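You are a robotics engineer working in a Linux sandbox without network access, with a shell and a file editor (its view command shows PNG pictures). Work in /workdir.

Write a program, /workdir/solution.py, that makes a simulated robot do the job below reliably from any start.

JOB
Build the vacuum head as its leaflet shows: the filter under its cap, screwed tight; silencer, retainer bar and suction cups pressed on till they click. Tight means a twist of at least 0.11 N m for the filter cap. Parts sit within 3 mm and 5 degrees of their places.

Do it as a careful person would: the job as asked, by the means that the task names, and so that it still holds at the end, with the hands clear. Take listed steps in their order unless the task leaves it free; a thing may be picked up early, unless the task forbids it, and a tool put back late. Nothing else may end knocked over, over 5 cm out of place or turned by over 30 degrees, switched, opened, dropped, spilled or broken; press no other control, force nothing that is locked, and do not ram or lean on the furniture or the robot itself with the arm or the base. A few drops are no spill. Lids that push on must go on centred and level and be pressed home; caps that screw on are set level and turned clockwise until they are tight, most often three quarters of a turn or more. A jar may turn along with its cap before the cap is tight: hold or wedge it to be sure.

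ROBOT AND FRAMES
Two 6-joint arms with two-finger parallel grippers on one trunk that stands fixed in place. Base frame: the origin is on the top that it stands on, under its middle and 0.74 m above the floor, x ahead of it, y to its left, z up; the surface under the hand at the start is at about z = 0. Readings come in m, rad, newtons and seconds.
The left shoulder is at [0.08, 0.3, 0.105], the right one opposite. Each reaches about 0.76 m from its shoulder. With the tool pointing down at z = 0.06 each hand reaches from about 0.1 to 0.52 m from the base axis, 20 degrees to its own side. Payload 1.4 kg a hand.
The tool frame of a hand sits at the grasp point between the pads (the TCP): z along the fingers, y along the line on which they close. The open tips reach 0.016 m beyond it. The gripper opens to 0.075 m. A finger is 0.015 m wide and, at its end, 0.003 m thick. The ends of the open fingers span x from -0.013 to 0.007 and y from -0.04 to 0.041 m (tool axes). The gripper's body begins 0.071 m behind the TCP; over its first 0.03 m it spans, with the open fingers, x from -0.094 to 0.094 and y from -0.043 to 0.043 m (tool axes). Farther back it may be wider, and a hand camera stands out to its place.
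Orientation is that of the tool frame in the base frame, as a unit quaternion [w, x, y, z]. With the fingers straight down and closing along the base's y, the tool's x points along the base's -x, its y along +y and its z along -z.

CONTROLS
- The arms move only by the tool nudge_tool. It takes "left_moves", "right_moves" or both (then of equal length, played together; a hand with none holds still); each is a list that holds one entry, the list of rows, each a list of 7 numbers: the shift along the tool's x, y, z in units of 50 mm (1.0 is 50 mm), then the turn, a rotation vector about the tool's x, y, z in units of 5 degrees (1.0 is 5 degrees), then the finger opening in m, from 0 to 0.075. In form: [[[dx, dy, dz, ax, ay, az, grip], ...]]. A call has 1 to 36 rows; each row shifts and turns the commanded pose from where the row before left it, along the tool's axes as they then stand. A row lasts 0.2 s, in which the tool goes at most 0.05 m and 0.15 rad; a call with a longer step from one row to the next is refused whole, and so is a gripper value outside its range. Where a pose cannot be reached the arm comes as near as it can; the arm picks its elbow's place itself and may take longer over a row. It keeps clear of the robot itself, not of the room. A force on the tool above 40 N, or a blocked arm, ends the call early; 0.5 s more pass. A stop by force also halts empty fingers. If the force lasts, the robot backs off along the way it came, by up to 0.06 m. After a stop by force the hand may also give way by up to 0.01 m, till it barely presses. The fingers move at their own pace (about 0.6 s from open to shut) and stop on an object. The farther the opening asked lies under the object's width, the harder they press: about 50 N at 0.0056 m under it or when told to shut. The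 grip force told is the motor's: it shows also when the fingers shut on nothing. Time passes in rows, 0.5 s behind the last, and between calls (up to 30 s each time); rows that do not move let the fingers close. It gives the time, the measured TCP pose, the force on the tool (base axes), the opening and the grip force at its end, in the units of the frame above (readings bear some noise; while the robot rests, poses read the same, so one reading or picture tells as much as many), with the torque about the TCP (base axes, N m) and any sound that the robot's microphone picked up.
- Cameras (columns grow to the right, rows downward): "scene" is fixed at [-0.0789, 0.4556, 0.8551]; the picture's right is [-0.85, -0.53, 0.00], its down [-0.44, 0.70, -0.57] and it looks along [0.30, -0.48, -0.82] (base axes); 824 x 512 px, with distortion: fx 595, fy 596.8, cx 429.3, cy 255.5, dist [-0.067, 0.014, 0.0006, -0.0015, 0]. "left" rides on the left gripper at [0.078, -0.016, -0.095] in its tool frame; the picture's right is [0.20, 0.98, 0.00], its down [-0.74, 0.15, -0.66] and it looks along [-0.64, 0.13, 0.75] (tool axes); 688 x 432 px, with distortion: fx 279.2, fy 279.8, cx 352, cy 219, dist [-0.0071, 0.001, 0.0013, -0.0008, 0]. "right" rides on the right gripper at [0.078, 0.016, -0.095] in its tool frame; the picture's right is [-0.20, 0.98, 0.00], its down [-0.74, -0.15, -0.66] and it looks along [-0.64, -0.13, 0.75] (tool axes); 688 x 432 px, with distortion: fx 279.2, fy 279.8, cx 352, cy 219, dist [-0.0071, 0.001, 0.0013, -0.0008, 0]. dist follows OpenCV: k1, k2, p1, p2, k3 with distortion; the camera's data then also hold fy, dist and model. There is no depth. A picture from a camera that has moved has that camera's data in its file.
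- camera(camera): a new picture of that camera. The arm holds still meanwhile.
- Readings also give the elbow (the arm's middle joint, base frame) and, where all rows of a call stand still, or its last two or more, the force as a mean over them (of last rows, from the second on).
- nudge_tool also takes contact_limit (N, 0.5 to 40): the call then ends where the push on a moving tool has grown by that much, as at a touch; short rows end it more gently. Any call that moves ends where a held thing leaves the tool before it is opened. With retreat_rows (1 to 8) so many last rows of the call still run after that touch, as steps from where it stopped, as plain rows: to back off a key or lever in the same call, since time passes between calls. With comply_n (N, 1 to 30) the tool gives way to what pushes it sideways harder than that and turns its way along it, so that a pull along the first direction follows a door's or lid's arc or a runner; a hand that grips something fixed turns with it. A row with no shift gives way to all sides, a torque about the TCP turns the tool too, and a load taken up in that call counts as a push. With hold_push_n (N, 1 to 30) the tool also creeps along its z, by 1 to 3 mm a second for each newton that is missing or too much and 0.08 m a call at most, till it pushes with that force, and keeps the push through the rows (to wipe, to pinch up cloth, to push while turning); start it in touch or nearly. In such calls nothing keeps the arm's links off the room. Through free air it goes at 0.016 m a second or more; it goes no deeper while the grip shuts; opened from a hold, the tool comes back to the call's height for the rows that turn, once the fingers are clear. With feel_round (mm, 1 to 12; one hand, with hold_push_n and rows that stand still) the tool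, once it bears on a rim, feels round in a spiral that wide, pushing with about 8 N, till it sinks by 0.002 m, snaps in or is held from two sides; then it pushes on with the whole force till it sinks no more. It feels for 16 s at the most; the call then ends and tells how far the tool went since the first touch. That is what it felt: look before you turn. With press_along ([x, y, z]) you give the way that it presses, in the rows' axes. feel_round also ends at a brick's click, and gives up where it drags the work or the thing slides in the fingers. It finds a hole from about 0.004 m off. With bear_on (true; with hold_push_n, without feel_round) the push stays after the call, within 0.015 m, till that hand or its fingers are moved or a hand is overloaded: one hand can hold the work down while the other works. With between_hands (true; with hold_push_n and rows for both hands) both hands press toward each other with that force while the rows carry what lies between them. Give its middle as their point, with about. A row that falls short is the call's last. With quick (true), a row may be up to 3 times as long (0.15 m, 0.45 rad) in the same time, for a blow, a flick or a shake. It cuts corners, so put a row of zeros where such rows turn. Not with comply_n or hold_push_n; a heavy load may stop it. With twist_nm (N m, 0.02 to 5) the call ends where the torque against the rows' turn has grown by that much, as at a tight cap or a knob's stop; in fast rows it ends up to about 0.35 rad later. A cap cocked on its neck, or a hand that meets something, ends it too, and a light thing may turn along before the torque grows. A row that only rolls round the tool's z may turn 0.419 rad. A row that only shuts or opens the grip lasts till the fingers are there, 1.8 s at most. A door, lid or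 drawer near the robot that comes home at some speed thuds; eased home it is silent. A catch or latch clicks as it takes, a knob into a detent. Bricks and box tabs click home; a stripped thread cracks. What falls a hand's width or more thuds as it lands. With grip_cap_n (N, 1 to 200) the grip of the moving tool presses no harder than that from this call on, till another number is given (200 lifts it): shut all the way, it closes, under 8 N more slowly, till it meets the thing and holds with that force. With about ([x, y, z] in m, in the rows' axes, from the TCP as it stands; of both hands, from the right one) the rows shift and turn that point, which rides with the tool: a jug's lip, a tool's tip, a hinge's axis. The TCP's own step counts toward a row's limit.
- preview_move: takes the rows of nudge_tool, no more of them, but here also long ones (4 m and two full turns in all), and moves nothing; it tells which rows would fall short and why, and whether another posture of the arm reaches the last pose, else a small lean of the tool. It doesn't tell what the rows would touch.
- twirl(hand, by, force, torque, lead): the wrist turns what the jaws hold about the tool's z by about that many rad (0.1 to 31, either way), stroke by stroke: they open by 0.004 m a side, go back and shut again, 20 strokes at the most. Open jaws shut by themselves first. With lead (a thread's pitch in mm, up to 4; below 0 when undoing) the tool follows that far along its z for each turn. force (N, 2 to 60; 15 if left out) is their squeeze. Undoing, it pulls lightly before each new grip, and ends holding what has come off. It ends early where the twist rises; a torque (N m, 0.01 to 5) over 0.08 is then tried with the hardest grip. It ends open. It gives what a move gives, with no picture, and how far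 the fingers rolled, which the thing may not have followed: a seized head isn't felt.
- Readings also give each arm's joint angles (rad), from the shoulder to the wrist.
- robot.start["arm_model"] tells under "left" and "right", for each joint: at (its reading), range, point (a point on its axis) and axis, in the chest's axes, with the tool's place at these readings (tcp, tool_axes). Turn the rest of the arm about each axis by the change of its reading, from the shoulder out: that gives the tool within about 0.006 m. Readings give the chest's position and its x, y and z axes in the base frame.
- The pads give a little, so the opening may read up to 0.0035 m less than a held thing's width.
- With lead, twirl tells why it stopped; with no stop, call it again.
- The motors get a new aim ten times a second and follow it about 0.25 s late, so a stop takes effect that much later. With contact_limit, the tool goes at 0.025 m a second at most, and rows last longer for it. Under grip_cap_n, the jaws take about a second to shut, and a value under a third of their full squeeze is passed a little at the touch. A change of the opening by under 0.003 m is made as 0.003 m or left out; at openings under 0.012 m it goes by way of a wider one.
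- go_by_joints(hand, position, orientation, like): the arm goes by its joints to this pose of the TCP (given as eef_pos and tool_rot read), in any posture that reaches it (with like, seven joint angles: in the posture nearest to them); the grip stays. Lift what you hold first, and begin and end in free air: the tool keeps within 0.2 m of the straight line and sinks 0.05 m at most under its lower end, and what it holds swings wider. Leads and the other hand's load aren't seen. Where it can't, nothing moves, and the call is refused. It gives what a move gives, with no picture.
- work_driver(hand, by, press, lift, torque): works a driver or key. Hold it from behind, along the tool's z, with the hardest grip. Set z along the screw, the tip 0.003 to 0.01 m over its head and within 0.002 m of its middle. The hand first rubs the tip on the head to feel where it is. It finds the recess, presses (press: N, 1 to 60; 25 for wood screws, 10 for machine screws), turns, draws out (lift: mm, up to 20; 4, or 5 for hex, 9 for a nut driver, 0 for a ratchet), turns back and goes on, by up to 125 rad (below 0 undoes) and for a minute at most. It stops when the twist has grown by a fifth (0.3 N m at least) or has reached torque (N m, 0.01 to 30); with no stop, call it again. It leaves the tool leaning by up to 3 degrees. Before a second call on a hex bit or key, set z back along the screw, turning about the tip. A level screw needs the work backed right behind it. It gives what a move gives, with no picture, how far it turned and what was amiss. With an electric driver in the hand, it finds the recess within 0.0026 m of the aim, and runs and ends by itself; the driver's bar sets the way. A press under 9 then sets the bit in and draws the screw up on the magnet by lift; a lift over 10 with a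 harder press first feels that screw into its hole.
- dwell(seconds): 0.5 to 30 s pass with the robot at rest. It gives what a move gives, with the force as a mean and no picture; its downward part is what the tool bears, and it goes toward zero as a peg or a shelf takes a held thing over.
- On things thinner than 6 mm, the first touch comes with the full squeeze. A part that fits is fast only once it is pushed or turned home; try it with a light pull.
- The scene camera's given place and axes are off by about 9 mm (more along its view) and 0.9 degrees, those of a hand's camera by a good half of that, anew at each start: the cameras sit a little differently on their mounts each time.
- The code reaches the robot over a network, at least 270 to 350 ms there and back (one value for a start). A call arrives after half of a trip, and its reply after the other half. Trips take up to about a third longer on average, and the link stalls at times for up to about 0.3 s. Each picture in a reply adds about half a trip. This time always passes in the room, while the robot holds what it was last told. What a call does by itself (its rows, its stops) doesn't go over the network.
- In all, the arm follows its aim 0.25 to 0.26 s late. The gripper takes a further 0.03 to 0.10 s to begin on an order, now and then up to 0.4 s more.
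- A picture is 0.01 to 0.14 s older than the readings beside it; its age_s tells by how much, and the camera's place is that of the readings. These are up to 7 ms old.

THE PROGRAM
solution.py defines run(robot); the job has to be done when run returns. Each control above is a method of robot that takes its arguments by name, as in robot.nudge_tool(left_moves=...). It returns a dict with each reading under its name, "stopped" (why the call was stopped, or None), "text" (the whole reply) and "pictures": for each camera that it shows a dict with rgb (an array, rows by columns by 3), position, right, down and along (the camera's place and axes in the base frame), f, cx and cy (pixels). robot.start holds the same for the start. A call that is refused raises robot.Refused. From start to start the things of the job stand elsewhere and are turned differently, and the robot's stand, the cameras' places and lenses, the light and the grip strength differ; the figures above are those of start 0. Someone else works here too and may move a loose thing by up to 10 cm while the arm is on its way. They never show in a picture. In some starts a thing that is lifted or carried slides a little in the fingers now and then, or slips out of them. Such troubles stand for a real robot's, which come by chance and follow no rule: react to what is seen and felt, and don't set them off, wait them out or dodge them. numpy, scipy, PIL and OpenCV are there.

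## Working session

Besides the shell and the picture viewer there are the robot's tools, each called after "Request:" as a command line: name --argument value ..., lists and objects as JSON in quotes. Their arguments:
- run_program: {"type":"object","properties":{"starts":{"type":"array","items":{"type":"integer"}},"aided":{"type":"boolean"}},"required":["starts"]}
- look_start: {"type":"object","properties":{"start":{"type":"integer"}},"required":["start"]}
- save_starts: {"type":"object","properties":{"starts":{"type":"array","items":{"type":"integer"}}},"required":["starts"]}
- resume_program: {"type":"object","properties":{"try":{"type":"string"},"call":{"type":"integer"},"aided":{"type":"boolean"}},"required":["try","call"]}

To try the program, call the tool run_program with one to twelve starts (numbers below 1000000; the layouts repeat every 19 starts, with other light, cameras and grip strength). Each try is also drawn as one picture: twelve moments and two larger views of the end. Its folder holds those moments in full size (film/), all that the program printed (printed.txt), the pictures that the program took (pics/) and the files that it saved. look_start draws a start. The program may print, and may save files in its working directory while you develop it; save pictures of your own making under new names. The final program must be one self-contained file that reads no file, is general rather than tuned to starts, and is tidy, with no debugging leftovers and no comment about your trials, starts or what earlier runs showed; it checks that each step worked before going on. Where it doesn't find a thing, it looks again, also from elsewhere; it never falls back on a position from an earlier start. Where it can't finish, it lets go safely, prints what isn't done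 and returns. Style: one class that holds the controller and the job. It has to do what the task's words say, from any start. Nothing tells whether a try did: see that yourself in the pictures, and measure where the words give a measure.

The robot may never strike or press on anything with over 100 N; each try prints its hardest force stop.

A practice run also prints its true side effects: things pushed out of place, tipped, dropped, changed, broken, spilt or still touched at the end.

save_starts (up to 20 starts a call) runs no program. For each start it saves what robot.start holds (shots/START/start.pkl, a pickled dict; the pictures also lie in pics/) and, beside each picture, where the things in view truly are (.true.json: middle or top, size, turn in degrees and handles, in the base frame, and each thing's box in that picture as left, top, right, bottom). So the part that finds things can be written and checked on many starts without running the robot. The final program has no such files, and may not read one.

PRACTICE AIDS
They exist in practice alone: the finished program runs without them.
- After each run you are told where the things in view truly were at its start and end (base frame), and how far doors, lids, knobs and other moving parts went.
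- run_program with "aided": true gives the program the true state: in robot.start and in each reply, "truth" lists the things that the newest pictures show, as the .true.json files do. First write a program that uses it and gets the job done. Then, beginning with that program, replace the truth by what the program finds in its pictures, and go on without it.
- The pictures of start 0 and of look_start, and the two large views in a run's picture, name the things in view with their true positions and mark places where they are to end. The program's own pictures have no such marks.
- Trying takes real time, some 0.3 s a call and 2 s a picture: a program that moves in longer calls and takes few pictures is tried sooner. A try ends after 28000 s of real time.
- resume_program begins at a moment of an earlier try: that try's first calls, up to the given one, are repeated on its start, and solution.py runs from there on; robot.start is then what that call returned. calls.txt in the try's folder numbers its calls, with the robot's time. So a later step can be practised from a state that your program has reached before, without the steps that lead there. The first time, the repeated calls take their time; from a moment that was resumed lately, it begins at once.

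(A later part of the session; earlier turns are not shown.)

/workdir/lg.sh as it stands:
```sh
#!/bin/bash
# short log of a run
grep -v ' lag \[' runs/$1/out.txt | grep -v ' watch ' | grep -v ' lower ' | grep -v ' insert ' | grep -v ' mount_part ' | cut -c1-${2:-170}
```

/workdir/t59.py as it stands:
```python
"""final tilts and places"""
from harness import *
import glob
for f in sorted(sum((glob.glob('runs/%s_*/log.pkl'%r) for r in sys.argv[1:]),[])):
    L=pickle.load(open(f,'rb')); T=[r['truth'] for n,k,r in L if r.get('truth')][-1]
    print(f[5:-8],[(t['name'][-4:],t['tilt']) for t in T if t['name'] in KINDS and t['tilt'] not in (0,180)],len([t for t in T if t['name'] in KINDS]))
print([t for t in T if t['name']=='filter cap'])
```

Request:
run_program --starts '[267,276,277,278,279,280,281,282,283,284]' --aided true

```text
start 267: the program ran to its end; ended at 1318 s after 701 calls; force stops 0; side effects: none; picture: runs/044_start267/film.png
truly, at the start (base frame, m): vacuum head body middle [0.33, 0.077, 0.039], turned 88.0 degrees; cup stem middle [0.291, 0.451, 0.008], turned -12.0 degrees; cup stem middle [0.411, 0.381, 0.008], turned 68.0 degrees; cup stem middle [0.376, 0.229, 0.027], turned -148.0 degrees; cup stem middle [0.284, 0.26, 0.035], turned -145.0 degrees; air filter middle [0.336, -0.07, 0.025], turned 27.0 degrees; retainer bar middle [0.325, 0.31, 0.02], turned -90.0 degrees; suction cup middle [0.306, -0.129, 0.02], turned -74.0 degrees; suction cup middle [0.298, -0.187, 0.02], turned -32.0 degrees; suction cup middle [0.382, -0.26, 0.012], turned -137.0 degrees; suction cup middle [0.276, -0.287, 0.012], turned -37.0 degrees; filter cap middle [0.351, -0.124, 0.025], turned -163.0 degrees; silencer middle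 [0.304, -0.028, 0.01], turned 45.0 degrees; stem board middle [0.29, 0.31, 0.013], turned -90.0 degrees; teal t-shirt middle [0.365, -0.431, 0.011], its own corners (two of the hem, then the upper outer ends) [[0.485, -0.407, 0.013], [0.483, -0.472, 0.009], [0.397, -0.501, 0.009], [0.398, -0.358, 0.011]], the middle of its top edge [0.49, -0.428, 0.008], 28% lying open; cup board middle [0.287, -0.169, 0.01], turned -90.0 degrees
truly, at the end (base frame, m): vacuum head body middle [0.33, 0.077, 0.039], turned 88.0 degrees; cup stem middle [0.363, 0.118, 0.076], turned 100.0 degrees; cup stem middle [0.362, 0.09, 0.076], turned -120.0 degrees; cup stem middle [0.36, 0.034, 0.076], turned 105.0 degrees; cup stem middle [0.361, 0.062, 0.076], turned -151.0 degrees; retainer bar middle [0.361, 0.076, 0.075], turned -92.0 degrees; suction cup middle [0.36, 0.034, 0.107], turned 16.0 degrees; suction cup middle [0.361, 0.062, 0.107], turned -62.0 degrees; suction cup middle [0.362, 0.09, 0.107], turned -123.0 degrees; suction cup middle [0.363, 0.118, 0.107], turned -77.0 degrees; filter cap middle [0.298, 0.042, 0.086], turned -165.0 degrees; silencer middle [0.301, 0.118, 0.077], turned -30.0 degrees; stem board middle [0.29, 0.31, 0.013], turned -90.0 degrees; teal t-shirt middle [0.365, -0.431, 0.011], its own corners (two of the hem, then the upper outer ends) [[0.485, -0.407, 0.013], [0.483, -0.472, 0.009], [0.397, -0.501, 0.009], [0.398, -0.358, 0.011]], the middle of its top edge [0.49, -0.428, 0.008], 28% lying open; yellow t-shirt middle [0.315, 0.569, 0.011], its own corners (two of the hem, then the upper outer ends) [[0.435, 0.593, 0.013], [0.433, 0.528, 0.009], [0.347, 0.499, 0.009], [0.348, 0.642, 0.011]], the middle of its top edge [0.44, 0.572, 0.008],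 27% lying open; cup board middle [0.287, -0.169, 0.01], turned -90.0 degrees
The vacuum head is built.

start 276: the program ran to its end; ended at 1490 s after 776 calls; force stops 0; side effects: none; picture: runs/044_start276/film.png
truly, at the start (base frame, m): vacuum head body middle [0.346, 0.015, 0.039], turned -18.0 degrees; cup stem middle [0.198, 0.167, 0.027], turned -159.0 degrees; cup stem middle [0.327, 0.345, 0.02], turned 56.0 degrees; cup stem middle [0.351, 0.137, 0.008], turned -126.0 degrees; cup stem middle [0.295, 0.397, 0.008], turned -12.0 degrees; air filter middle [0.378, -0.321, 0.017], turned 113.0 degrees; retainer bar middle [0.32, 0.258, 0.02], turned -96.0 degrees; suction cup middle [0.323, -0.219, 0.02], turned 41.0 degrees; suction cup middle [0.278, -0.144, 0.02], turned -148.0 degrees; suction cup middle [0.266, -0.31, 0.02], turned -117.0 degrees; suction cup middle [0.361, -0.08, 0.012], turned -137.0 degrees; filter cap middle [0.418, -0.245, 0.017], turned -16.0 degrees; silencer middle [0.216, -0.101, 0.01], turned 82.0 degrees; stem board middle [0.285, 0.262, 0.013], turned -96.0 degrees; cup board middle [0.29, -0.22, 0.01], turned -90.0 degrees; teal t-shirt middle [0.365, -0.481, 0.011], its own corners (two of the hem, then the upper outer ends) [[0.485, -0.457, 0.013], [0.483, -0.522, 0.009], [0.397, -0.551, 0.009], [0.398, -0.408, 0.011]], the middle of its top edge [0.49, -0.478, 0.008], 28% lying open
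truly, at the end (base frame, m): vacuum head body middle [0.345, 0.015, 0.039], turned -18.0 degrees; retainer bar middle [0.336, -0.014, 0.075], turned -18.0 degrees; suction cup middle [0.296, -0.002, 0.107], turned 52.0 degrees; suction cup middle [0.349, -0.019, 0.107], turned 149.0 degrees; suction cup middle [0.323, -0.01, 0.107], turned 150.0 degrees; suction cup middle [0.376, -0.027, 0.107], turned 140.0 degrees; filter cap middle [0.321, 0.056, 0.086], turned -17.0 degrees; silencer middle [0.393, 0.032, 0.077], turned 49.0 degrees; yellow t-shirt middle [0.315, 0.519, 0.011], its own corners (two of the hem, then the upper outer ends) [[0.435, 0.543, 0.013], [0.433, 0.478, 0.009], [0.347, 0.449, 0.009], [0.348, 0.592, 0.011]], the middle of its top edge [0.44, 0.522, 0.008], 27% lying open; teal t-shirt middle [0.365, -0.481, 0.011], its own corners (two of the hem, then the upper outer ends) [[0.485, -0.457, 0.013], [0.483, -0.522, 0.009], [0.397, -0.551, 0.009], [0.398, -0.408, 0.011]], the middle of its top edge [0.49, -0.478, 0.008], 28% lying open; stem board middle [0.285, 0.262, 0.013], turned -96.0 degrees; cup board middle [0.29, -0.22, 0.01], turned -90.0 degrees; backup pack leaflet middle [0.621, 0.452, 0.133], turned -90.0 degrees; box leaflet middle [0.621, -0.412, 0.133], turned -90.0 degrees
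The vacuum head is built.

start 277: the program ran to its end; ended at 1319 s after 674 calls; force stops 0; side effects: none; picture: runs/044_start277/film.png
truly, at the start (base frame, m): vacuum head body middle [0.369, 0.054, 0.039], turned 14.0 degrees; cup stem middle [0.305, 0.336, 0.026], turned -104.0 degrees; cup stem middle [0.358, 0.206, 0.027], turned 84.0 degrees; cup stem middle [0.261, 0.288, 0.037], turned 85.0 degrees; cup stem middle [0.318, 0.214, 0.035], turned 117.0 degrees; air filter middle [0.255, -0.205, 0.025], turned -26.0 degrees; retainer bar middle [0.327, 0.305, 0.02], turned -97.0 degrees; suction cup middle [0.373, -0.215, 0.012], turned 150.0 degrees; suction cup middle [0.38, -0.079, 0.012], turned 15.0 degrees; suction cup middle [0.442, -0.291, 0.012], turned 82.0 degrees; suction cup middle [0.262, -0.242, 0.02], turned 90.0 degrees; filter cap middle [0.322, -0.17, 0.029], turned 90.0 degrees; silencer middle [0.343, -0.317, 0.01], turned 121.0 degrees; stem board middle [0.291, 0.309, 0.013], turned -95.0 degrees; teal t-shirt middle [0.365, -0.431, 0.011], its own corners (two of the hem, then the upper outer ends) [[0.485, -0.407, 0.013], [0.483, -0.472, 0.009], [0.397, -0.501, 0.009], [0.398, -0.358, 0.011]], the middle of its top edge [0.49, -0.428, 0.008], 28% lying open; cup board middle [0.29, -0.17, 0.01], turned -90.0 degrees
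truly, at the end (base frame, m): vacuum head body middle [0.369, 0.054, 0.039], turned 14.0 degrees; cup stem middle [0.417, 0.034, 0.076], turned -92.0 degrees; cup stem middle [0.362, 0.02, 0.076], turned 99.0 degrees; cup stem middle [0.336, 0.014, 0.076], turned -94.0 degrees; retainer bar middle [0.376, 0.023, 0.075], turned 14.0 degrees; suction cup middle [0.362, 0.02, 0.107], turned 164.0 degrees; suction cup middle [0.336, 0.014, 0.107], turned -89.0 degrees; suction cup middle [0.417, 0.034, 0.107], turned 171.0 degrees; suction cup middle [0.39, 0.027, 0.107], turned -15.0 degrees; filter cap middle [0.326, 0.075, 0.086], turned 121.0 degrees; silencer middle [0.4, 0.093, 0.077], turned 59.0 degrees; stem board middle [0.291, 0.309, 0.013], turned -95.0 degrees; teal t-shirt middle [0.365, -0.431, 0.011], its own corners (two of the hem, then the upper outer ends) [[0.485, -0.407, 0.013], [0.483, -0.472, 0.009], [0.397, -0.501, 0.009], [0.398, -0.358, 0.011]], the middle of its top edge [0.49, -0.428, 0.008], 28% lying open; yellow t-shirt middle [0.315, 0.569, 0.011], its own corners (two of the hem, then the upper outer ends) [[0.435, 0.593, 0.013], [0.433, 0.528, 0.009], [0.347, 0.499, 0.009], [0.348, 0.642, 0.011]], the middle of its top edge [0.44, 0.572, 0.008], 27% lying open; cup board middle [0.29, -0.17, 0.01], turned -90.0 degrees; backup pack leaflet middle [0.621, 0.502, 0.133], turned -90.0 degrees
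The vacuum head is built.

start 278: the program ran to its end; ended at 1347 s after 759 calls; force stops 0; side effects: none; picture: runs/044_start278/film.png
truly, at the start (base frame, m): vacuum head body middle [0.232, -0.091, 0.039], turned 0.0 degrees; cup stem middle [0.311, 0.206, 0.026], turned -93.0 degrees; cup stem middle [0.243, 0.176, 0.037], turned 57.0 degrees; cup stem middle [0.171, 0.05, 0.008], turned 139.0 degrees; air filter middle [0.276, -0.297, 0.025], turned 90.0 degrees; retainer bar middle [0.31, 0.161, 0.02], turned -126.0 degrees; suction cup middle [0.203, -0.201, 0.012], turned 67.0 degrees; suction cup middle [0.228, -0.441, 0.012], turned 80.0 degrees; suction cup middle [0.246, -0.222, 0.02], turned 87.0 degrees; suction cup middle [0.208, -0.332, 0.02], turned 111.0 degrees; filter cap middle [0.335, -0.334, 0.016], turned 13.0 degrees; silencer middle [0.345, -0.244, 0.01], turned -13.0 degrees; backup pack leaflet middle [0.571, 0.352, 0.133], turned -90.0 degrees; cup board middle [0.24, -0.32, 0.01], turned -90.0 degrees; stem board middle [0.279, 0.181, 0.013], turned -123.0 degrees; yellow t-shirt middle [0.265, 0.419, 0.011], its own corners (two of the hem, then the upper outer ends) [[0.385, 0.443, 0.013], [0.383, 0.378, 0.009], [0.297, 0.349, 0.009], [0.298, 0.492, 0.011]], the middle of its top edge [0.39, 0.422, 0.008], 27% lying open
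truly, at the end (base frame, m): vacuum head body middle [0.232, -0.091, 0.039], turned 0.0 degrees; cup stem middle [0.218, -0.122, 0.076], turned 58.0 degrees; cup stem middle [0.246, -0.122, 0.076], turned -44.0 degrees; cup stem middle [0.19, -0.122, 0.076], turned 45.0 degrees; cup stem middle [0.274, -0.122, 0.076], turned -120.0 degrees; retainer bar middle [0.232, -0.122, 0.075], turned 0.0 degrees; suction cup middle [0.274, -0.122, 0.107], turned 97.0 degrees; suction cup middle [0.246, -0.122, 0.107], turned 170.0 degrees; suction cup middle [0.19, -0.122, 0.107], turned 86.0 degrees; suction cup middle [0.218, -0.123, 0.107], turned 173.0 degrees; filter cap middle [0.196, -0.06, 0.086], turned -133.0 degrees; silencer middle [0.272, -0.06, 0.077], turned -164.0 degrees; yellow t-shirt middle [0.265, 0.419, 0.011], its own corners (two of the hem, then the upper outer ends) [[0.385, 0.443, 0.013], [0.383, 0.378, 0.009], [0.297, 0.349, 0.009], [0.298, 0.492, 0.011]], the middle of its top edge [0.39, 0.422, 0.008], 27% lying open; cup board middle [0.24, -0.32, 0.01], turned -90.0 degrees; teal t-shirt middle [0.315, -0.581, 0.011], its own corners (two of the hem, then the upper outer ends) [[0.435, -0.557, 0.013], [0.433, -0.622, 0.009], [0.347, -0.651, 0.009], [0.348, -0.508, 0.011]], the middle of its top edge [0.44, -0.578, 0.008], 28% lying open; stem board middle [0.279, 0.181, 0.013], turned -123.0 degrees
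The vacuum head is built.

start 279: the program ran to its end; ended at 2160 s after 1322 calls; force stops 0; side effects: none; picture: runs/044_start279/film.png
truly, at the start (base frame, m): vacuum head body middle [0.205, -0.027, 0.039], turned 86.0 degrees; cup stem middle [0.182, 0.097, 0.027], turned 93.0 degrees; cup stem middle [0.324, 0.148, 0.027], turned -94.0 degrees; cup stem middle [0.293, 0.259, 0.027], turned -42.0 degrees; cup stem middle [0.27, 0.317, 0.035], turned 29.0 degrees; air filter middle [0.28, -0.291, 0.025], turned 74.0 degrees; retainer bar middle [0.244, 0.223, 0.02], turned -99.0 degrees; suction cup middle [0.206, -0.18, 0.02], turned 126.0 degrees; suction cup middle [0.307, -0.151, 0.012], turned 101.0 degrees; suction cup middle [0.239, -0.304, 0.02], turned -160.0 degrees; filter cap middle [0.149, -0.161, 0.017], turned 86.0 degrees; silencer middle [0.309, -0.385, 0.01], turned 30.0 degrees; backup pack leaflet middle [0.571, 0.402, 0.133], turned -90.0 degrees; cup board middle [0.24, -0.27, 0.01], turned -90.0 degrees; box leaflet middle [0.571, -0.462, 0.133], turned -90.0 degrees; stem board middle [0.21, 0.229, 0.013], turned -99.0 degrees
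truly, at the end (base frame, m): vacuum head body middle [0.205, -0.027, 0.039], turned 86.0 degrees; cup stem middle [0.233, -0.072, 0.076], turned 134.0 degrees; cup stem middle [0.237, -0.016, 0.076], turned -67.0 degrees; cup stem middle [0.235, -0.043, 0.076], turned 90.0 degrees; retainer bar middle [0.236, -0.03, 0.075], turned -94.0 degrees; suction cup middle [0.239, 0.012, 0.107], turned -155.0 degrees; suction cup middle [0.235, -0.044, 0.107], turned 161.0 degrees; suction cup middle [0.233, -0.072, 0.107], turned 41.0 degrees; suction cup middle [0.237, -0.016, 0.107], turned -153.0 degrees; filter cap middle [0.171, -0.061, 0.086], turned 165.0 degrees; silencer middle [0.177, 0.015, 0.077], turned -38.0 degrees; yellow t-shirt middle [0.265, 0.469, 0.011], its own corners (two of the hem, then the upper outer ends) [[0.385, 0.493, 0.013], [0.383, 0.428, 0.009], [0.297, 0.399, 0.009], [0.298, 0.542, 0.011]], the middle of its top edge [0.39, 0.472, 0.008], 27% lying open; teal t-shirt middle [0.315, -0.531, 0.011], its own corners (two of the hem, then the upper outer ends) [[0.435, -0.507, 0.013], [0.433, -0.572, 0.009], [0.347, -0.601, 0.009], [0.348, -0.458, 0.011]], the middle of its top edge [0.44, -0.528, 0.008], 28% lying open; cup board middle [0.24, -0.27, 0.01], turned -90.0 degrees; stem board middle [0.21, 0.229, 0.013], turned -99.0 degrees; box leaflet middle [0.571, -0.462, 0.133], turned -90.0 degrees
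silencer: it does not go into its place
silencer: it does not go into its place
suction cup: it is no longer there
The vacuum head is built.

start 280: the program ran to its end; ended at 1801 s after 953 calls; force stops 0; side effects: none; picture: runs/044_start280/film.png
truly, at the start (base frame, m): vacuum head body middle [0.36, -0.068, 0.039], turned 10.0 degrees; cup stem middle [0.38, 0.188, 0.027], turned 30.0 degrees; cup stem middle [0.325, 0.253, 0.035], turned -146.0 degrees; cup stem middle [0.274, 0.269, 0.027], turned -7.0 degrees; air filter middle [0.375, -0.405, 0.017], turned 145.0 degrees; retainer bar middle [0.337, 0.154, 0.02], turned -93.0 degrees; suction cup middle [0.351, -0.345, 0.02], turned 89.0 degrees; suction cup middle [0.318, -0.203, 0.012], turned -89.0 degrees; suction cup middle [0.279, -0.278, 0.02], turned 27.0 degrees; suction cup middle [0.287, -0.442, 0.012], turned 57.0 degrees; filter cap middle [0.27, -0.375, 0.025], turned 55.0 degrees; silencer middle [0.399, -0.188, 0.01], turned -159.0 degrees; cup board middle [0.29, -0.32, 0.01], turned -90.0 degrees; yellow t-shirt middle [0.315, 0.419, 0.011], its own corners (two of the hem, then the upper outer ends) [[0.435, 0.443, 0.013], [0.433, 0.378, 0.009], [0.347, 0.349, 0.009], [0.348, 0.492, 0.011]], the middle of its top edge [0.44, 0.422, 0.008], 27% lying open; stem board middle [0.302, 0.156, 0.013], turned -93.0 degrees; backup pack leaflet middle [0.621, 0.352, 0.133], turned -90.0 degrees
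truly, at the end (base frame, m): vacuum head body middle [0.36, -0.068, 0.039], turned 10.0 degrees; cup stem middle [0.352, -0.1, 0.076], turned -34.0 degrees; cup stem middle [0.379, -0.096, 0.076], turned 172.0 degrees; cup stem middle [0.407, -0.091, 0.076], turned -42.0 degrees; cup stem middle [0.324, -0.106, 0.076], turned 55.0 degrees; retainer bar middle [0.366, -0.098, 0.075], turned -170.0 degrees; suction cup middle [0.324, -0.106, 0.107], turned 101.0 degrees; suction cup middle [0.407, -0.091, 0.107], turned 176.0 degrees; suction cup middle [0.379, -0.096, 0.107], turned -50.0 degrees; suction cup middle [0.352, -0.1, 0.107], turned -6.0 degrees; filter cap middle [0.319, -0.044, 0.086], turned 147.0 degrees; silencer middle [0.394, -0.03, 0.077], turned -136.0 degrees; yellow t-shirt middle [0.315, 0.42, 0.011], its own corners (two of the hem, then the upper outer ends) [[0.435, 0.443, 0.013], [0.433, 0.378, 0.009], [0.347, 0.35, 0.009], [0.348, 0.492, 0.011]], the middle of its top edge [0.44, 0.422, 0.008], 27% lying open; cup board middle [0.29, -0.32, 0.01], turned -90.0 degrees; teal t-shirt middle [0.365, -0.581, 0.011], its own corners (two of the hem, then the upper outer ends) [[0.485, -0.557, 0.013], [0.483, -0.622, 0.009], [0.397, -0.651, 0.009], [0.398, -0.508, 0.011]], the middle of its top edge [0.49, -0.578, 0.008], 28% lying open; stem board middle [0.302, 0.156, 0.013], turned -93.0 degrees
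filter cap: it slipped out of the fingers
stem: it slipped out of the fingers
The vacuum head is built.

start 281: the program ran to its end; ended at 1465 s after 793 calls; force stops 0; side effects: none; picture: runs/044_start281/film.png
truly, at the start (base frame, m): vacuum head body middle [0.206, 0.128, 0.039], turned 88.0 degrees; cup stem middle [0.293, 0.245, 0.027], turned -165.0 degrees; cup stem middle [0.303, 0.466, 0.027], turned -93.0 degrees; cup stem middle [0.221, 0.253, 0.027], turned 71.0 degrees; air filter middle [0.25, -0.065, 0.025], turned -163.0 degrees; retainer bar middle [0.275, 0.36, 0.02], turned -90.0 degrees; suction cup middle [0.127, -0.003, 0.012], turned -127.0 degrees; suction cup middle [0.246, -0.024, 0.02], turned 139.0 degrees; suction cup middle [0.304, 0.0, 0.012], turned 151.0 degrees; suction cup middle [0.332, -0.153, 0.012], turned -50.0 degrees; filter cap middle [0.236, -0.146, 0.025], turned -177.0 degrees; silencer middle [0.272, -0.184, 0.032], turned 90.0 degrees; teal t-shirt middle [0.315, -0.381, 0.011], its own corners (two of the hem, then the upper outer ends) [[0.435, -0.357, 0.013], [0.433, -0.422, 0.009], [0.347, -0.451, 0.009], [0.348, -0.308, 0.011]], the middle of its top edge [0.44, -0.378, 0.008], 28% lying open; box leaflet middle [0.571, -0.312, 0.133], turned -90.0 degrees; stem board middle [0.24, 0.36, 0.013], turned -90.0 degrees; vacuum head leaflet middle [0.571, 0.12, 0.133], turned -90.0 degrees
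truly, at the end (base frame, m): vacuum head body middle [0.206, 0.128, 0.039], turned 88.0 degrees; cup stem middle [0.237, 0.113, 0.076], turned -1.0 degrees; cup stem middle [0.236, 0.085, 0.076], turned 28.0 degrees; cup stem middle [0.238, 0.14, 0.076], turned -170.0 degrees; cup stem middle [0.239, 0.169, 0.076], turned -140.0 degrees; retainer bar middle [0.237, 0.127, 0.075], turned -92.0 degrees; suction cup middle [0.239, 0.169, 0.107], turned -177.0 degrees; suction cup middle [0.236, 0.085, 0.107], turned 64.0 degrees; suction cup middle [0.237, 0.113, 0.107], turned 151.0 degrees; suction cup middle [0.238, 0.141, 0.107], turned -155.0 degrees; filter cap middle [0.174, 0.093, 0.086], turned -38.0 degrees; silencer middle [0.177, 0.169, 0.077], turned -32.0 degrees; stem board middle [0.24, 0.36, 0.013], turned -90.0 degrees; teal t-shirt middle [0.315, -0.381, 0.011], its own corners (two of the hem, then the upper outer ends) [[0.435, -0.357, 0.013], [0.433, -0.422, 0.009], [0.347, -0.451, 0.009], [0.348, -0.308, 0.011]], the middle of its top edge [0.44, -0.378, 0.008], 28% lying open; yellow t-shirt middle [0.265, 0.619, 0.011], its own corners (two of the hem, then the upper outer ends) [[0.385, 0.643, 0.013], [0.383, 0.578, 0.009], [0.297, 0.549, 0.009], [0.298, 0.692, 0.011]], the middle of its top edge [0.39, 0.622, 0.008], 27% lying open; cup board middle [0.24, -0.12, 0.01], turned -90.0 degrees
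suction cup: it does not show in the fingers
suction cup: it has slid in the fingers
The vacuum head is built.

start 282: the program ran to its end; ended at 1456 s after 816 calls; force stops 0; side effects: none; picture: runs/044_start282/film.png
truly, at the start (base frame, m): vacuum head body middle [0.369, 0.008, 0.039], turned -143.0 degrees; cup stem middle [0.377, 0.297, 0.027], turned -72.0 degrees; cup stem middle [0.295, 0.358, 0.035], turned -3.0 degrees; cup stem middle [0.372, 0.189, 0.027], turned -149.0 degrees; air filter middle [0.379, -0.262, 0.017], turned -11.0 degrees; retainer bar middle [0.325, 0.26, 0.02], turned -90.0 degrees; suction cup middle [0.278, -0.14, 0.02], turned -105.0 degrees; suction cup middle [0.253, -0.34, 0.012], turned 149.0 degrees; suction cup middle [0.359, -0.308, 0.02], turned -123.0 degrees; suction cup middle [0.199, -0.127, 0.012], turned 110.0 degrees; filter cap middle [0.304, -0.211, 0.025], turned 133.0 degrees; silencer middle [0.356, -0.186, 0.018], turned -156.0 degrees; stem board middle [0.29, 0.26, 0.013], turned -90.0 degrees; cup board middle [0.29, -0.22, 0.01], turned -90.0 degrees; teal t-shirt middle [0.365, -0.481, 0.011], its own corners (two of the hem, then the upper outer ends) [[0.485, -0.457, 0.013], [0.483, -0.522, 0.009], [0.397, -0.551, 0.009], [0.398, -0.408, 0.011]], the middle of its top edge [0.49, -0.478, 0.008], 28% lying open; box leaflet middle [0.621, -0.412, 0.133], turned -90.0 degrees
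truly, at the end (base frame, m): vacuum head body middle [0.369, 0.009, 0.039], turned -143.0 degrees; cup stem middle [0.34, 0.025, 0.076], turned 175.0 degrees; cup stem middle [0.384, 0.059, 0.076], turned 22.0 degrees; cup stem middle [0.317, 0.008, 0.076], turned 8.0 degrees; cup stem middle [0.362, 0.042, 0.076], turned -67.0 degrees; retainer bar middle [0.35, 0.033, 0.075], turned 37.0 degrees; suction cup middle [0.384, 0.059, 0.107], turned -51.0 degrees; suction cup middle [0.34, 0.025, 0.107], turned 127.0 degrees; suction cup middle [0.362, 0.042, 0.107], turned -117.0 degrees; suction cup middle [0.317, 0.008, 0.107], turned 2.0 degrees; filter cap middle [0.417, 0.005, 0.086], turned -66.0 degrees; silencer middle [0.356, -0.04, 0.077], turned 175.0 degrees; yellow t-shirt middle [0.315, 0.519, 0.011], its own corners (two of the hem, then the upper outer ends) [[0.435, 0.543, 0.013], [0.433, 0.478, 0.009], [0.347, 0.449, 0.009], [0.348, 0.592, 0.011]], the middle of its top edge [0.44, 0.522, 0.008], 27% lying open; stem board middle [0.29, 0.26, 0.013], turned -90.0 degrees; teal t-shirt middle [0.365, -0.481, 0.011], its own corners (two of the hem, then the upper outer ends) [[0.485, -0.457, 0.013], [0.483, -0.522, 0.009], [0.397, -0.551, 0.009], [0.398, -0.408, 0.011]], the middle of its top edge [0.49, -0.478, 0.008], 28% lying open; cup board middle [0.29, -0.22, 0.01], turned -90.0 degrees
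suction cup: it is no longer there
The vacuum head is built.

start 283: the program ran to its end; ended at 1293 s after 700 calls; force stops 0; side effects: none; picture: runs/044_start283/film.png
truly, at the start (base frame, m): vacuum head body middle [0.343, 0.001, 0.039], turned -150.0 degrees; cup stem middle [0.26, 0.378, 0.027], turned -75.0 degrees; cup stem middle [0.377, 0.144, 0.027], turned 40.0 degrees; cup stem middle [0.318, 0.142, 0.027], turned -58.0 degrees; cup stem middle [0.319, 0.369, 0.027], turned -67.0 degrees; air filter middle [0.272, -0.308, 0.025], turned 98.0 degrees; retainer bar middle [0.325, 0.26, 0.02], turned -90.0 degrees; suction cup middle [0.199, -0.121, 0.012], turned 161.0 degrees; suction cup middle [0.285, -0.261, 0.02], turned -92.0 degrees; suction cup middle [0.348, -0.34, 0.012], turned 71.0 degrees; filter cap middle [0.388, -0.327, 0.017], turned -75.0 degrees; silencer middle [0.381, -0.234, 0.01], turned 130.0 degrees; stem board middle [0.29, 0.26, 0.013], turned -90.0 degrees; cup board middle [0.29, -0.22, 0.01], turned -90.0 degrees; teal t-shirt middle [0.365, -0.481, 0.011], its own corners (two of the hem, then the upper outer ends) [[0.485, -0.457, 0.013], [0.483, -0.522, 0.009], [0.397, -0.551, 0.009], [0.398, -0.408, 0.011]], the middle of its top edge [0.49, -0.478, 0.008], 28% lying open; box leaflet middle [0.621, -0.412, 0.133], turned -90.0 degrees
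truly, at the end (base frame, m): vacuum head body middle [0.343, 0.001, 0.039], turned -150.0 degrees; cup stem middle [0.291, 0.007, 0.076], turned 16.0 degrees; cup stem middle [0.339, 0.035, 0.076], turned -106.0 degrees; cup stem middle [0.315, 0.021, 0.076], turned 106.0 degrees; cup stem middle [0.363, 0.049, 0.076], turned -50.0 degrees; retainer bar middle [0.327, 0.028, 0.075], turned 30.0 degrees; suction cup middle [0.363, 0.049, 0.107], turned -138.0 degrees; suction cup middle [0.339, 0.035, 0.107], turned 161.0 degrees; suction cup middle [0.315, 0.021, 0.107], turned -122.0 degrees; suction cup middle [0.291, 0.007, 0.107], turned 176.0 degrees; filter cap middle [0.389, -0.008, 0.086], turned 136.0 degrees; silencer middle [0.323, -0.046, 0.077], turned 171.0 degrees; yellow t-shirt middle [0.315, 0.519, 0.011], its own corners (two of the hem, then the upper outer ends) [[0.435, 0.543, 0.013], [0.433, 0.478, 0.009], [0.347, 0.449, 0.009], [0.348, 0.592, 0.011]], the middle of its top edge [0.44, 0.522, 0.008], 27% lying open; teal t-shirt middle [0.365, -0.481, 0.011], its own corners (two of the hem, then the upper outer ends) [[0.485, -0.457, 0.013], [0.483, -0.522, 0.009], [0.397, -0.551, 0.009], [0.398, -0.408, 0.011]], the middle of its top edge [0.49, -0.478, 0.008], 28% lying open; stem board middle [0.29, 0.26, 0.013], turned -90.0 degrees; cup board middle [0.29, -0.22, 0.01], turned -90.0 degrees
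The vacuum head is built.

start 284: the program ran to its end; ended at 1744 s after 881 calls; force stops 0; side effects: none; picture: runs/044_start284/film.png
truly, at the start (base frame, m): vacuum head body middle [0.172, 0.01, 0.039], turned -173.0 degrees; cup stem middle [0.276, 0.306, 0.027], turned -84.0 degrees; cup stem middle [0.192, 0.164, 0.035], turned -145.0 degrees; cup stem middle [0.143, 0.111, 0.008], turned 177.0 degrees; cup stem middle [0.267, 0.155, 0.027], turned 34.0 degrees; air filter middle [0.202, -0.097, 0.009], turned 0.0 degrees; retainer bar middle [0.225, 0.26, 0.02], turned -90.0 degrees; suction cup middle [0.223, -0.246, 0.02], turned 115.0 degrees; suction cup middle [0.236, -0.335, 0.012], turned -77.0 degrees; suction cup middle [0.122, -0.111, 0.012], turned -139.0 degrees; suction cup middle [0.177, -0.268, 0.02], turned -80.0 degrees; filter cap middle [0.411, -0.195, 0.017], turned -2.0 degrees; silencer middle [0.203, -0.197, 0.018], turned -162.0 degrees; box leaflet middle [0.521, -0.412, 0.133], turned -90.0 degrees; backup pack leaflet middle [0.521, 0.452, 0.133], turned -90.0 degrees; stem board middle [0.19, 0.26, 0.013], turned -90.0 degrees
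truly, at the end (base frame, m): vacuum head body middle [0.172, 0.011, 0.039], turned -173.0 degrees; cup stem middle [0.155, 0.04, 0.076], turned 117.0 degrees; cup stem middle [0.183, 0.043, 0.076], turned 133.0 degrees; cup stem middle [0.127, 0.036, 0.076], turned 171.0 degrees; cup stem middle [0.21, 0.047, 0.076], turned -49.0 degrees; retainer bar middle [0.168, 0.041, 0.075], turned -173.0 degrees; suction cup middle [0.155, 0.04, 0.107], turned -177.0 degrees; suction cup middle [0.21, 0.047, 0.107], turned -143.0 degrees; suction cup middle [0.183, 0.043, 0.107], turned -55.0 degrees; suction cup middle [0.127, 0.036, 0.107], turned -162.0 degrees; filter cap middle [0.212, -0.016, 0.086], turned 11.0 degrees; silencer middle [0.136, -0.025, 0.077], turned -56.0 degrees; teal t-shirt middle [0.265, -0.481, 0.011], its own corners (two of the hem, then the upper outer ends) [[0.385, -0.457, 0.013], [0.383, -0.522, 0.009], [0.297, -0.551, 0.009], [0.298, -0.408, 0.011]], the middle of its top edge [0.39, -0.478, 0.008], 28% lying open; yellow t-shirt middle [0.215, 0.519, 0.011], its own corners (two of the hem, then the upper outer ends) [[0.335, 0.543, 0.013], [0.333, 0.478, 0.009], [0.247, 0.449, 0.009], [0.248, 0.592, 0.011]], the middle of its top edge [0.34, 0.522, 0.008], 27% lying open; stem board middle [0.19, 0.26, 0.013], turned -90.0 degrees; cup board middle [0.19, -0.22, 0.01], turned -90.0 degrees
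filter: the fingers did not get hold of it
filter cap: the fingers did not get hold of it
stem: the way is blocked
The vacuum head is built.
```

```bash
cd /workdir; python3 t59.py 044 | cut -c1-150; for d in runs/044_*; do echo $d $(grep -A60 ' tighten ' $d/out.txt | grep -B3 -m1 -E ' watch | seat offset' | grep -o 'Tz [-0-9.]*' | tr '\n' ' ') $(grep -c ' tighten ' $d/out.txt) $(grep -c 'no travel.*420' $d/out.txt); done; ./lg.sh 044_start279 200 | sed -n '/=== step 2/,/=== step 3/p' | head -120
```

```text
044_start267 [(' cup', 1)] 12
044_start276 [] 12
044_start277 [] 12
044_start278 [(' cup', 2)] 12
044_start279 [(' cup', 1), (' cup', 1)] 12
044_start280 [(' cup', 1)] 12
044_start281 [(' cup', 1), (' cup', 1), (' cup', 1)] 12
044_start282 [(' cup', 3)] 12
044_start283 [] 12
044_start284 [] 12
[{'name': 'filter cap', 'centre': [0.212, -0.016, 0.086], 'size': [0.034, 0.034, 0.041], 'yaw': 11.0, 'tilt': 0, 'foot_top_z': [0.065, 0.106]}]
runs/044_start267 Tz 0.46 Tz 0.03 Tz 0.0 1 0
runs/044_start276 Tz 0.27 Tz 0.02 Tz 0.03 2 0
runs/044_start277 Tz 0.26 Tz 0.03 Tz -0.01 1 0
runs/044_start278 Tz 0.31 Tz 0.03 Tz -0.02 1 0
runs/044_start279 Tz 0.32 Tz -0.01 Tz 0.0 1 0
runs/044_start280 Tz 0.4 Tz -0.02 Tz -0.03 1 0
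runs/044_start281 Tz 0.3 Tz 0.03 Tz -0.03 2 0
runs/044_start282 Tz 0.48 Tz 0.02 Tz -0.01 2 0
runs/044_start283 Tz 0.35 Tz -0.02 Tz 0.0 1 0
runs/044_start284 Tz 0.3 Tz 0.01 Tz -0.01 1 1
=== step 2 silencer call 300
  #300 t582 cpu72 pick silencer right T[ 0 -7 41] 0.0194 0.0120
    take right True w 18.6 of 19.4 N 33.3 err [-2.3 -0.8  0.8] tilt 44 h 18 q1.00/63
    held 2 [True, True] d [1.3 0.  1.9] ang 0.4 q0.49/101 at [ 43.1  34.2 100.1] true [42.7 34.1 99. ] tilt 1
    lined 4 [True, True] q0.81/101 miss [ 0.4 -0.  -0.2] at [39.9 30.5 91.3] true [40.  29.9 91. ] tilt 1
      -> 0.0037
    #333 t644 cpu77 push silencer
    held 2 [True, True] d [ 2.6  0.9 -3.2] ang 0.9 q0.67/108 at [40.2 29.5 87.6] true [40.  29.9 83. ] tilt 1
    held 2 [True, True] d [-2.7 -0.9  3.2] ang 1.4 q0.75/101 at [39.8 31.3 92. ] true [39.9 30.9 91. ] tilt 1
    lined 2 [True, True] q0.77/99 miss [ 0.   0.3 -0.4] at [40.8 31.5 91. ] true [40.9 30.9 90. ] tilt 1
      -> 0.0094
    lined 3 [True, True] q0.77/101 miss [-0.2 -0.1 -0.2] at [38.9 30.9 91.2] true [38.9 30.8 91. ] tilt 1
      -> 0.0050
    #376 t700 cpu80 push silencer
    held 2 [True, True] d [ 1.9  0.8 -2.1] ang 1.2 q0.66/106 at [39.5 29.6 87.6] true [39.  29.8 84. ] tilt 2
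    held 2 [True, True] d [-1.7 -0.7  2.1] ang 0.9 q0.65/101 at [38.5 31.4 92.5] true [37.9 30.7 92. ] tilt 2
    lined 2 [True, True] q0.80/99 miss [ 0.1  0.1 -0.1] at [41.2 30.4 91.4] true [41.  29.9 91. ] tilt 1
      -> 0.0035
    #404 t738 cpu81 push silencer
    held 2 [True, True] d [ 3.6  1.  -4.3] ang 1.3 q0.64/107 at [40.4 29.7 87.7] true [39.9 30.9 82. ] tilt 0
    held 2 [True, True] d [-3.5 -0.9  4.1] ang 1.4 q0.76/100 at [41.  30.4 91. ] true [41.  29.9 90. ] tilt 1
    lined 5 [True, True] q0.74/103 miss [0.1 0.6 0.4] at [40.2 32.3 91.8] true [39.9 31.9 91. ] tilt 1
      -> 0.0087
    lined 1 [True, True] q0.79/103 miss [ 0.4 -0.2 -0.3] at [39.1 29.3 91.1] true [39.1 28.8 91. ] tilt 1
      -> 0.0054
    lined 3 [True, True] q0.77/101 miss [-0.5  0.1 -0.1] at [41.7 32.2 91.3] true [41.9 32.  91. ] tilt 2
      -> 0.0090
    lined 2 [True, True] q0.73/102 miss [-0.5 -0.1  0.1] at [38.3 32.3 91.5] true [38.9 31.8 91. ] tilt 1
      -> 0.0048
    #478 t830 cpu85 push silencer
    lined 4 [True, True] q0.78/102 miss [-0.1 -0.4  0.1] at [40.4 29.3 91.5] true [40.1 28.9 91. ] tilt 2
      -> 0.0082
    lined 4 [True, True] q0.80/101 miss [-0.3  0.6  0.8] at [41.1 33.3 92.3] true [40.8 32.9 92. ] tilt 2
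      -> 0.0094
    lined 3 [True, True] q0.80/102 miss [-0.4  0.   0.4] at [38.1 30.2 91.9] true [38.  29.7 91. ] tilt 1
      -> 0.0060
    lined 4 [True, True] q0.80/101 miss [-0.4 -0.4 -0.9] at [41.9 31.  90.6] true [41.9 31.  90. ] tilt 2
      -> 0.0097
    SETBACK it does not go into its place
  SETBACK it does not go into its place
    lined 2 [True, True] q0.84/88 miss [ 0.5  0.  -1. ] at [40.1 30.6 90.4] true [40.  29.9 90. ] tilt 2
      -> 0.0042
    #580 t964 cpu91 push silencer
    lined 4 [True, True] q0.80/86 miss [ 0.1 -0.6  0.6] at [39.8 31.3 92. ] true [39.9 30.9 92. ] tilt 1
      -> 0.0050
    #612 t1005 cpu92 push silencer
    lined 2 [True, True] q0.84/87 miss [-0.5  0.1  1. ] at [39.1 31.4 92.4] true [38.9 30.8 92. ] tilt 2
      -> 0.0061
    lined 5 [True, True] q0.81/86 miss [-0.6 -0.4  0.4] at [40.8 30.8 91.8] true [40.9 30.9 91. ] tilt 1
      -> 0.0097
    lined 4 [True, True] q0.83/88 miss [ 0.1  0.3 -0.6] at [39.9 32.3 90.9] true [39.9 31.9 90. ] tilt 2
      -> 0.0083
    lined 2 [True, True] q0.81/88 miss [-0.2 -0.  -1.6] at [39.3 29.9 89.9] true [39.  29.8 89. ] tilt 2
      -> 0.0062
    lined 2 [True, True] q0.78/87 miss [-0.2 -0.3 -0.8] at [41.3 31.8 90.7] true [41.9 31.  90. ] tilt 2
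      -> 0.0089
    lined 5 [True, True] q0.85/87 miss [ 0.9  0.3 -0.1] at [38.6 31.  91.3] true [38.9 30.8 91. ] tilt 2
      -> 0.0062
    lined 1 [True, True] q0.83/86 miss [ 0.  -0.3  1. ] at [40.6 29.  92.5] true [41.1 28.9 92. ] tilt 2
      -> 0.0098
    lined 2 [True, True] q0.78/87 miss [-0.1 -0.2 -0.2] at [40.5 33.2 91.3] true [40.8 32.9 91. ] tilt 2
      -> 0.0097
    lined 2 [True, True] q0.80/88 miss [ 0.1  0.2 -0.9] at [38.4 29.8 90.6] true [38.  29.7 90. ] tilt 1
      -> 0.0062
    lined 2 [True, True] q0.80/89 miss [-0.2  0.4 -1. ] at [42.8 30.8 90.5] true [43.  30.1 90. ] tilt 2
      -> 0.0098
    SETBACK it does not go into its place
  SETBACK it does not go into its place
    lined 2 [True, True] q0.74/103 miss [-0.2  0.3 -0.6] at [40.1 31.1 90.9] true [40.9 30.9 90. ] tilt 2
      -> 0.0082
    lined 3 [True, True] q0.31/129 miss [-0.6  0.1 -0.2] at [40.4 32.2 91.2] true [40.9 31.9 91. ] tilt 1
      -> 0.0092
    lined 2 [True, True] q0.29/133 miss [ 0.1  0.5 -1.1] at [39.6 30.8 90.4] true [39.9 30.9 90. ] tilt 0
      -> 0.0079
    lined 5 [True, True] q0.71/102 miss [ 0.3 -0.3 -0.6] at [40.9 30.2 90.8] true [40.9 30.9 90. ] tilt 0
      -> 0.0089
    lined 2 [True, True] q0.77/102 miss [-0.5 -0.3 -0.7] at [39.3 33.  90.8] true [39.8 32.9 90. ] tilt 0
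      -> 0.0090
    lined 2 [True, True] q0.73/102 miss [-0.2 -0.5 -0.4] at [38.7 29.8 91.1] true [39.  29.8 91. ] tilt 0
      -> 0.0008
    #859 t1315 cpu110 push silencer
      #870 !! ['heard: snap'] None
  seat offset 0.0032 tilt 1.3 [True, True] q ['q0.74/119', 'q0.75/121', 'q0.56/132'] true [39.9 30.9 77. ] tilt 0
  seat offset -0.0005 tilt 0.5 [True, True] q ['q0.62/114', 'q0.42/126', 'q0.47/124'] true [39.9 30.9 77. ] tilt 0
=== step 3 stem call 884
```

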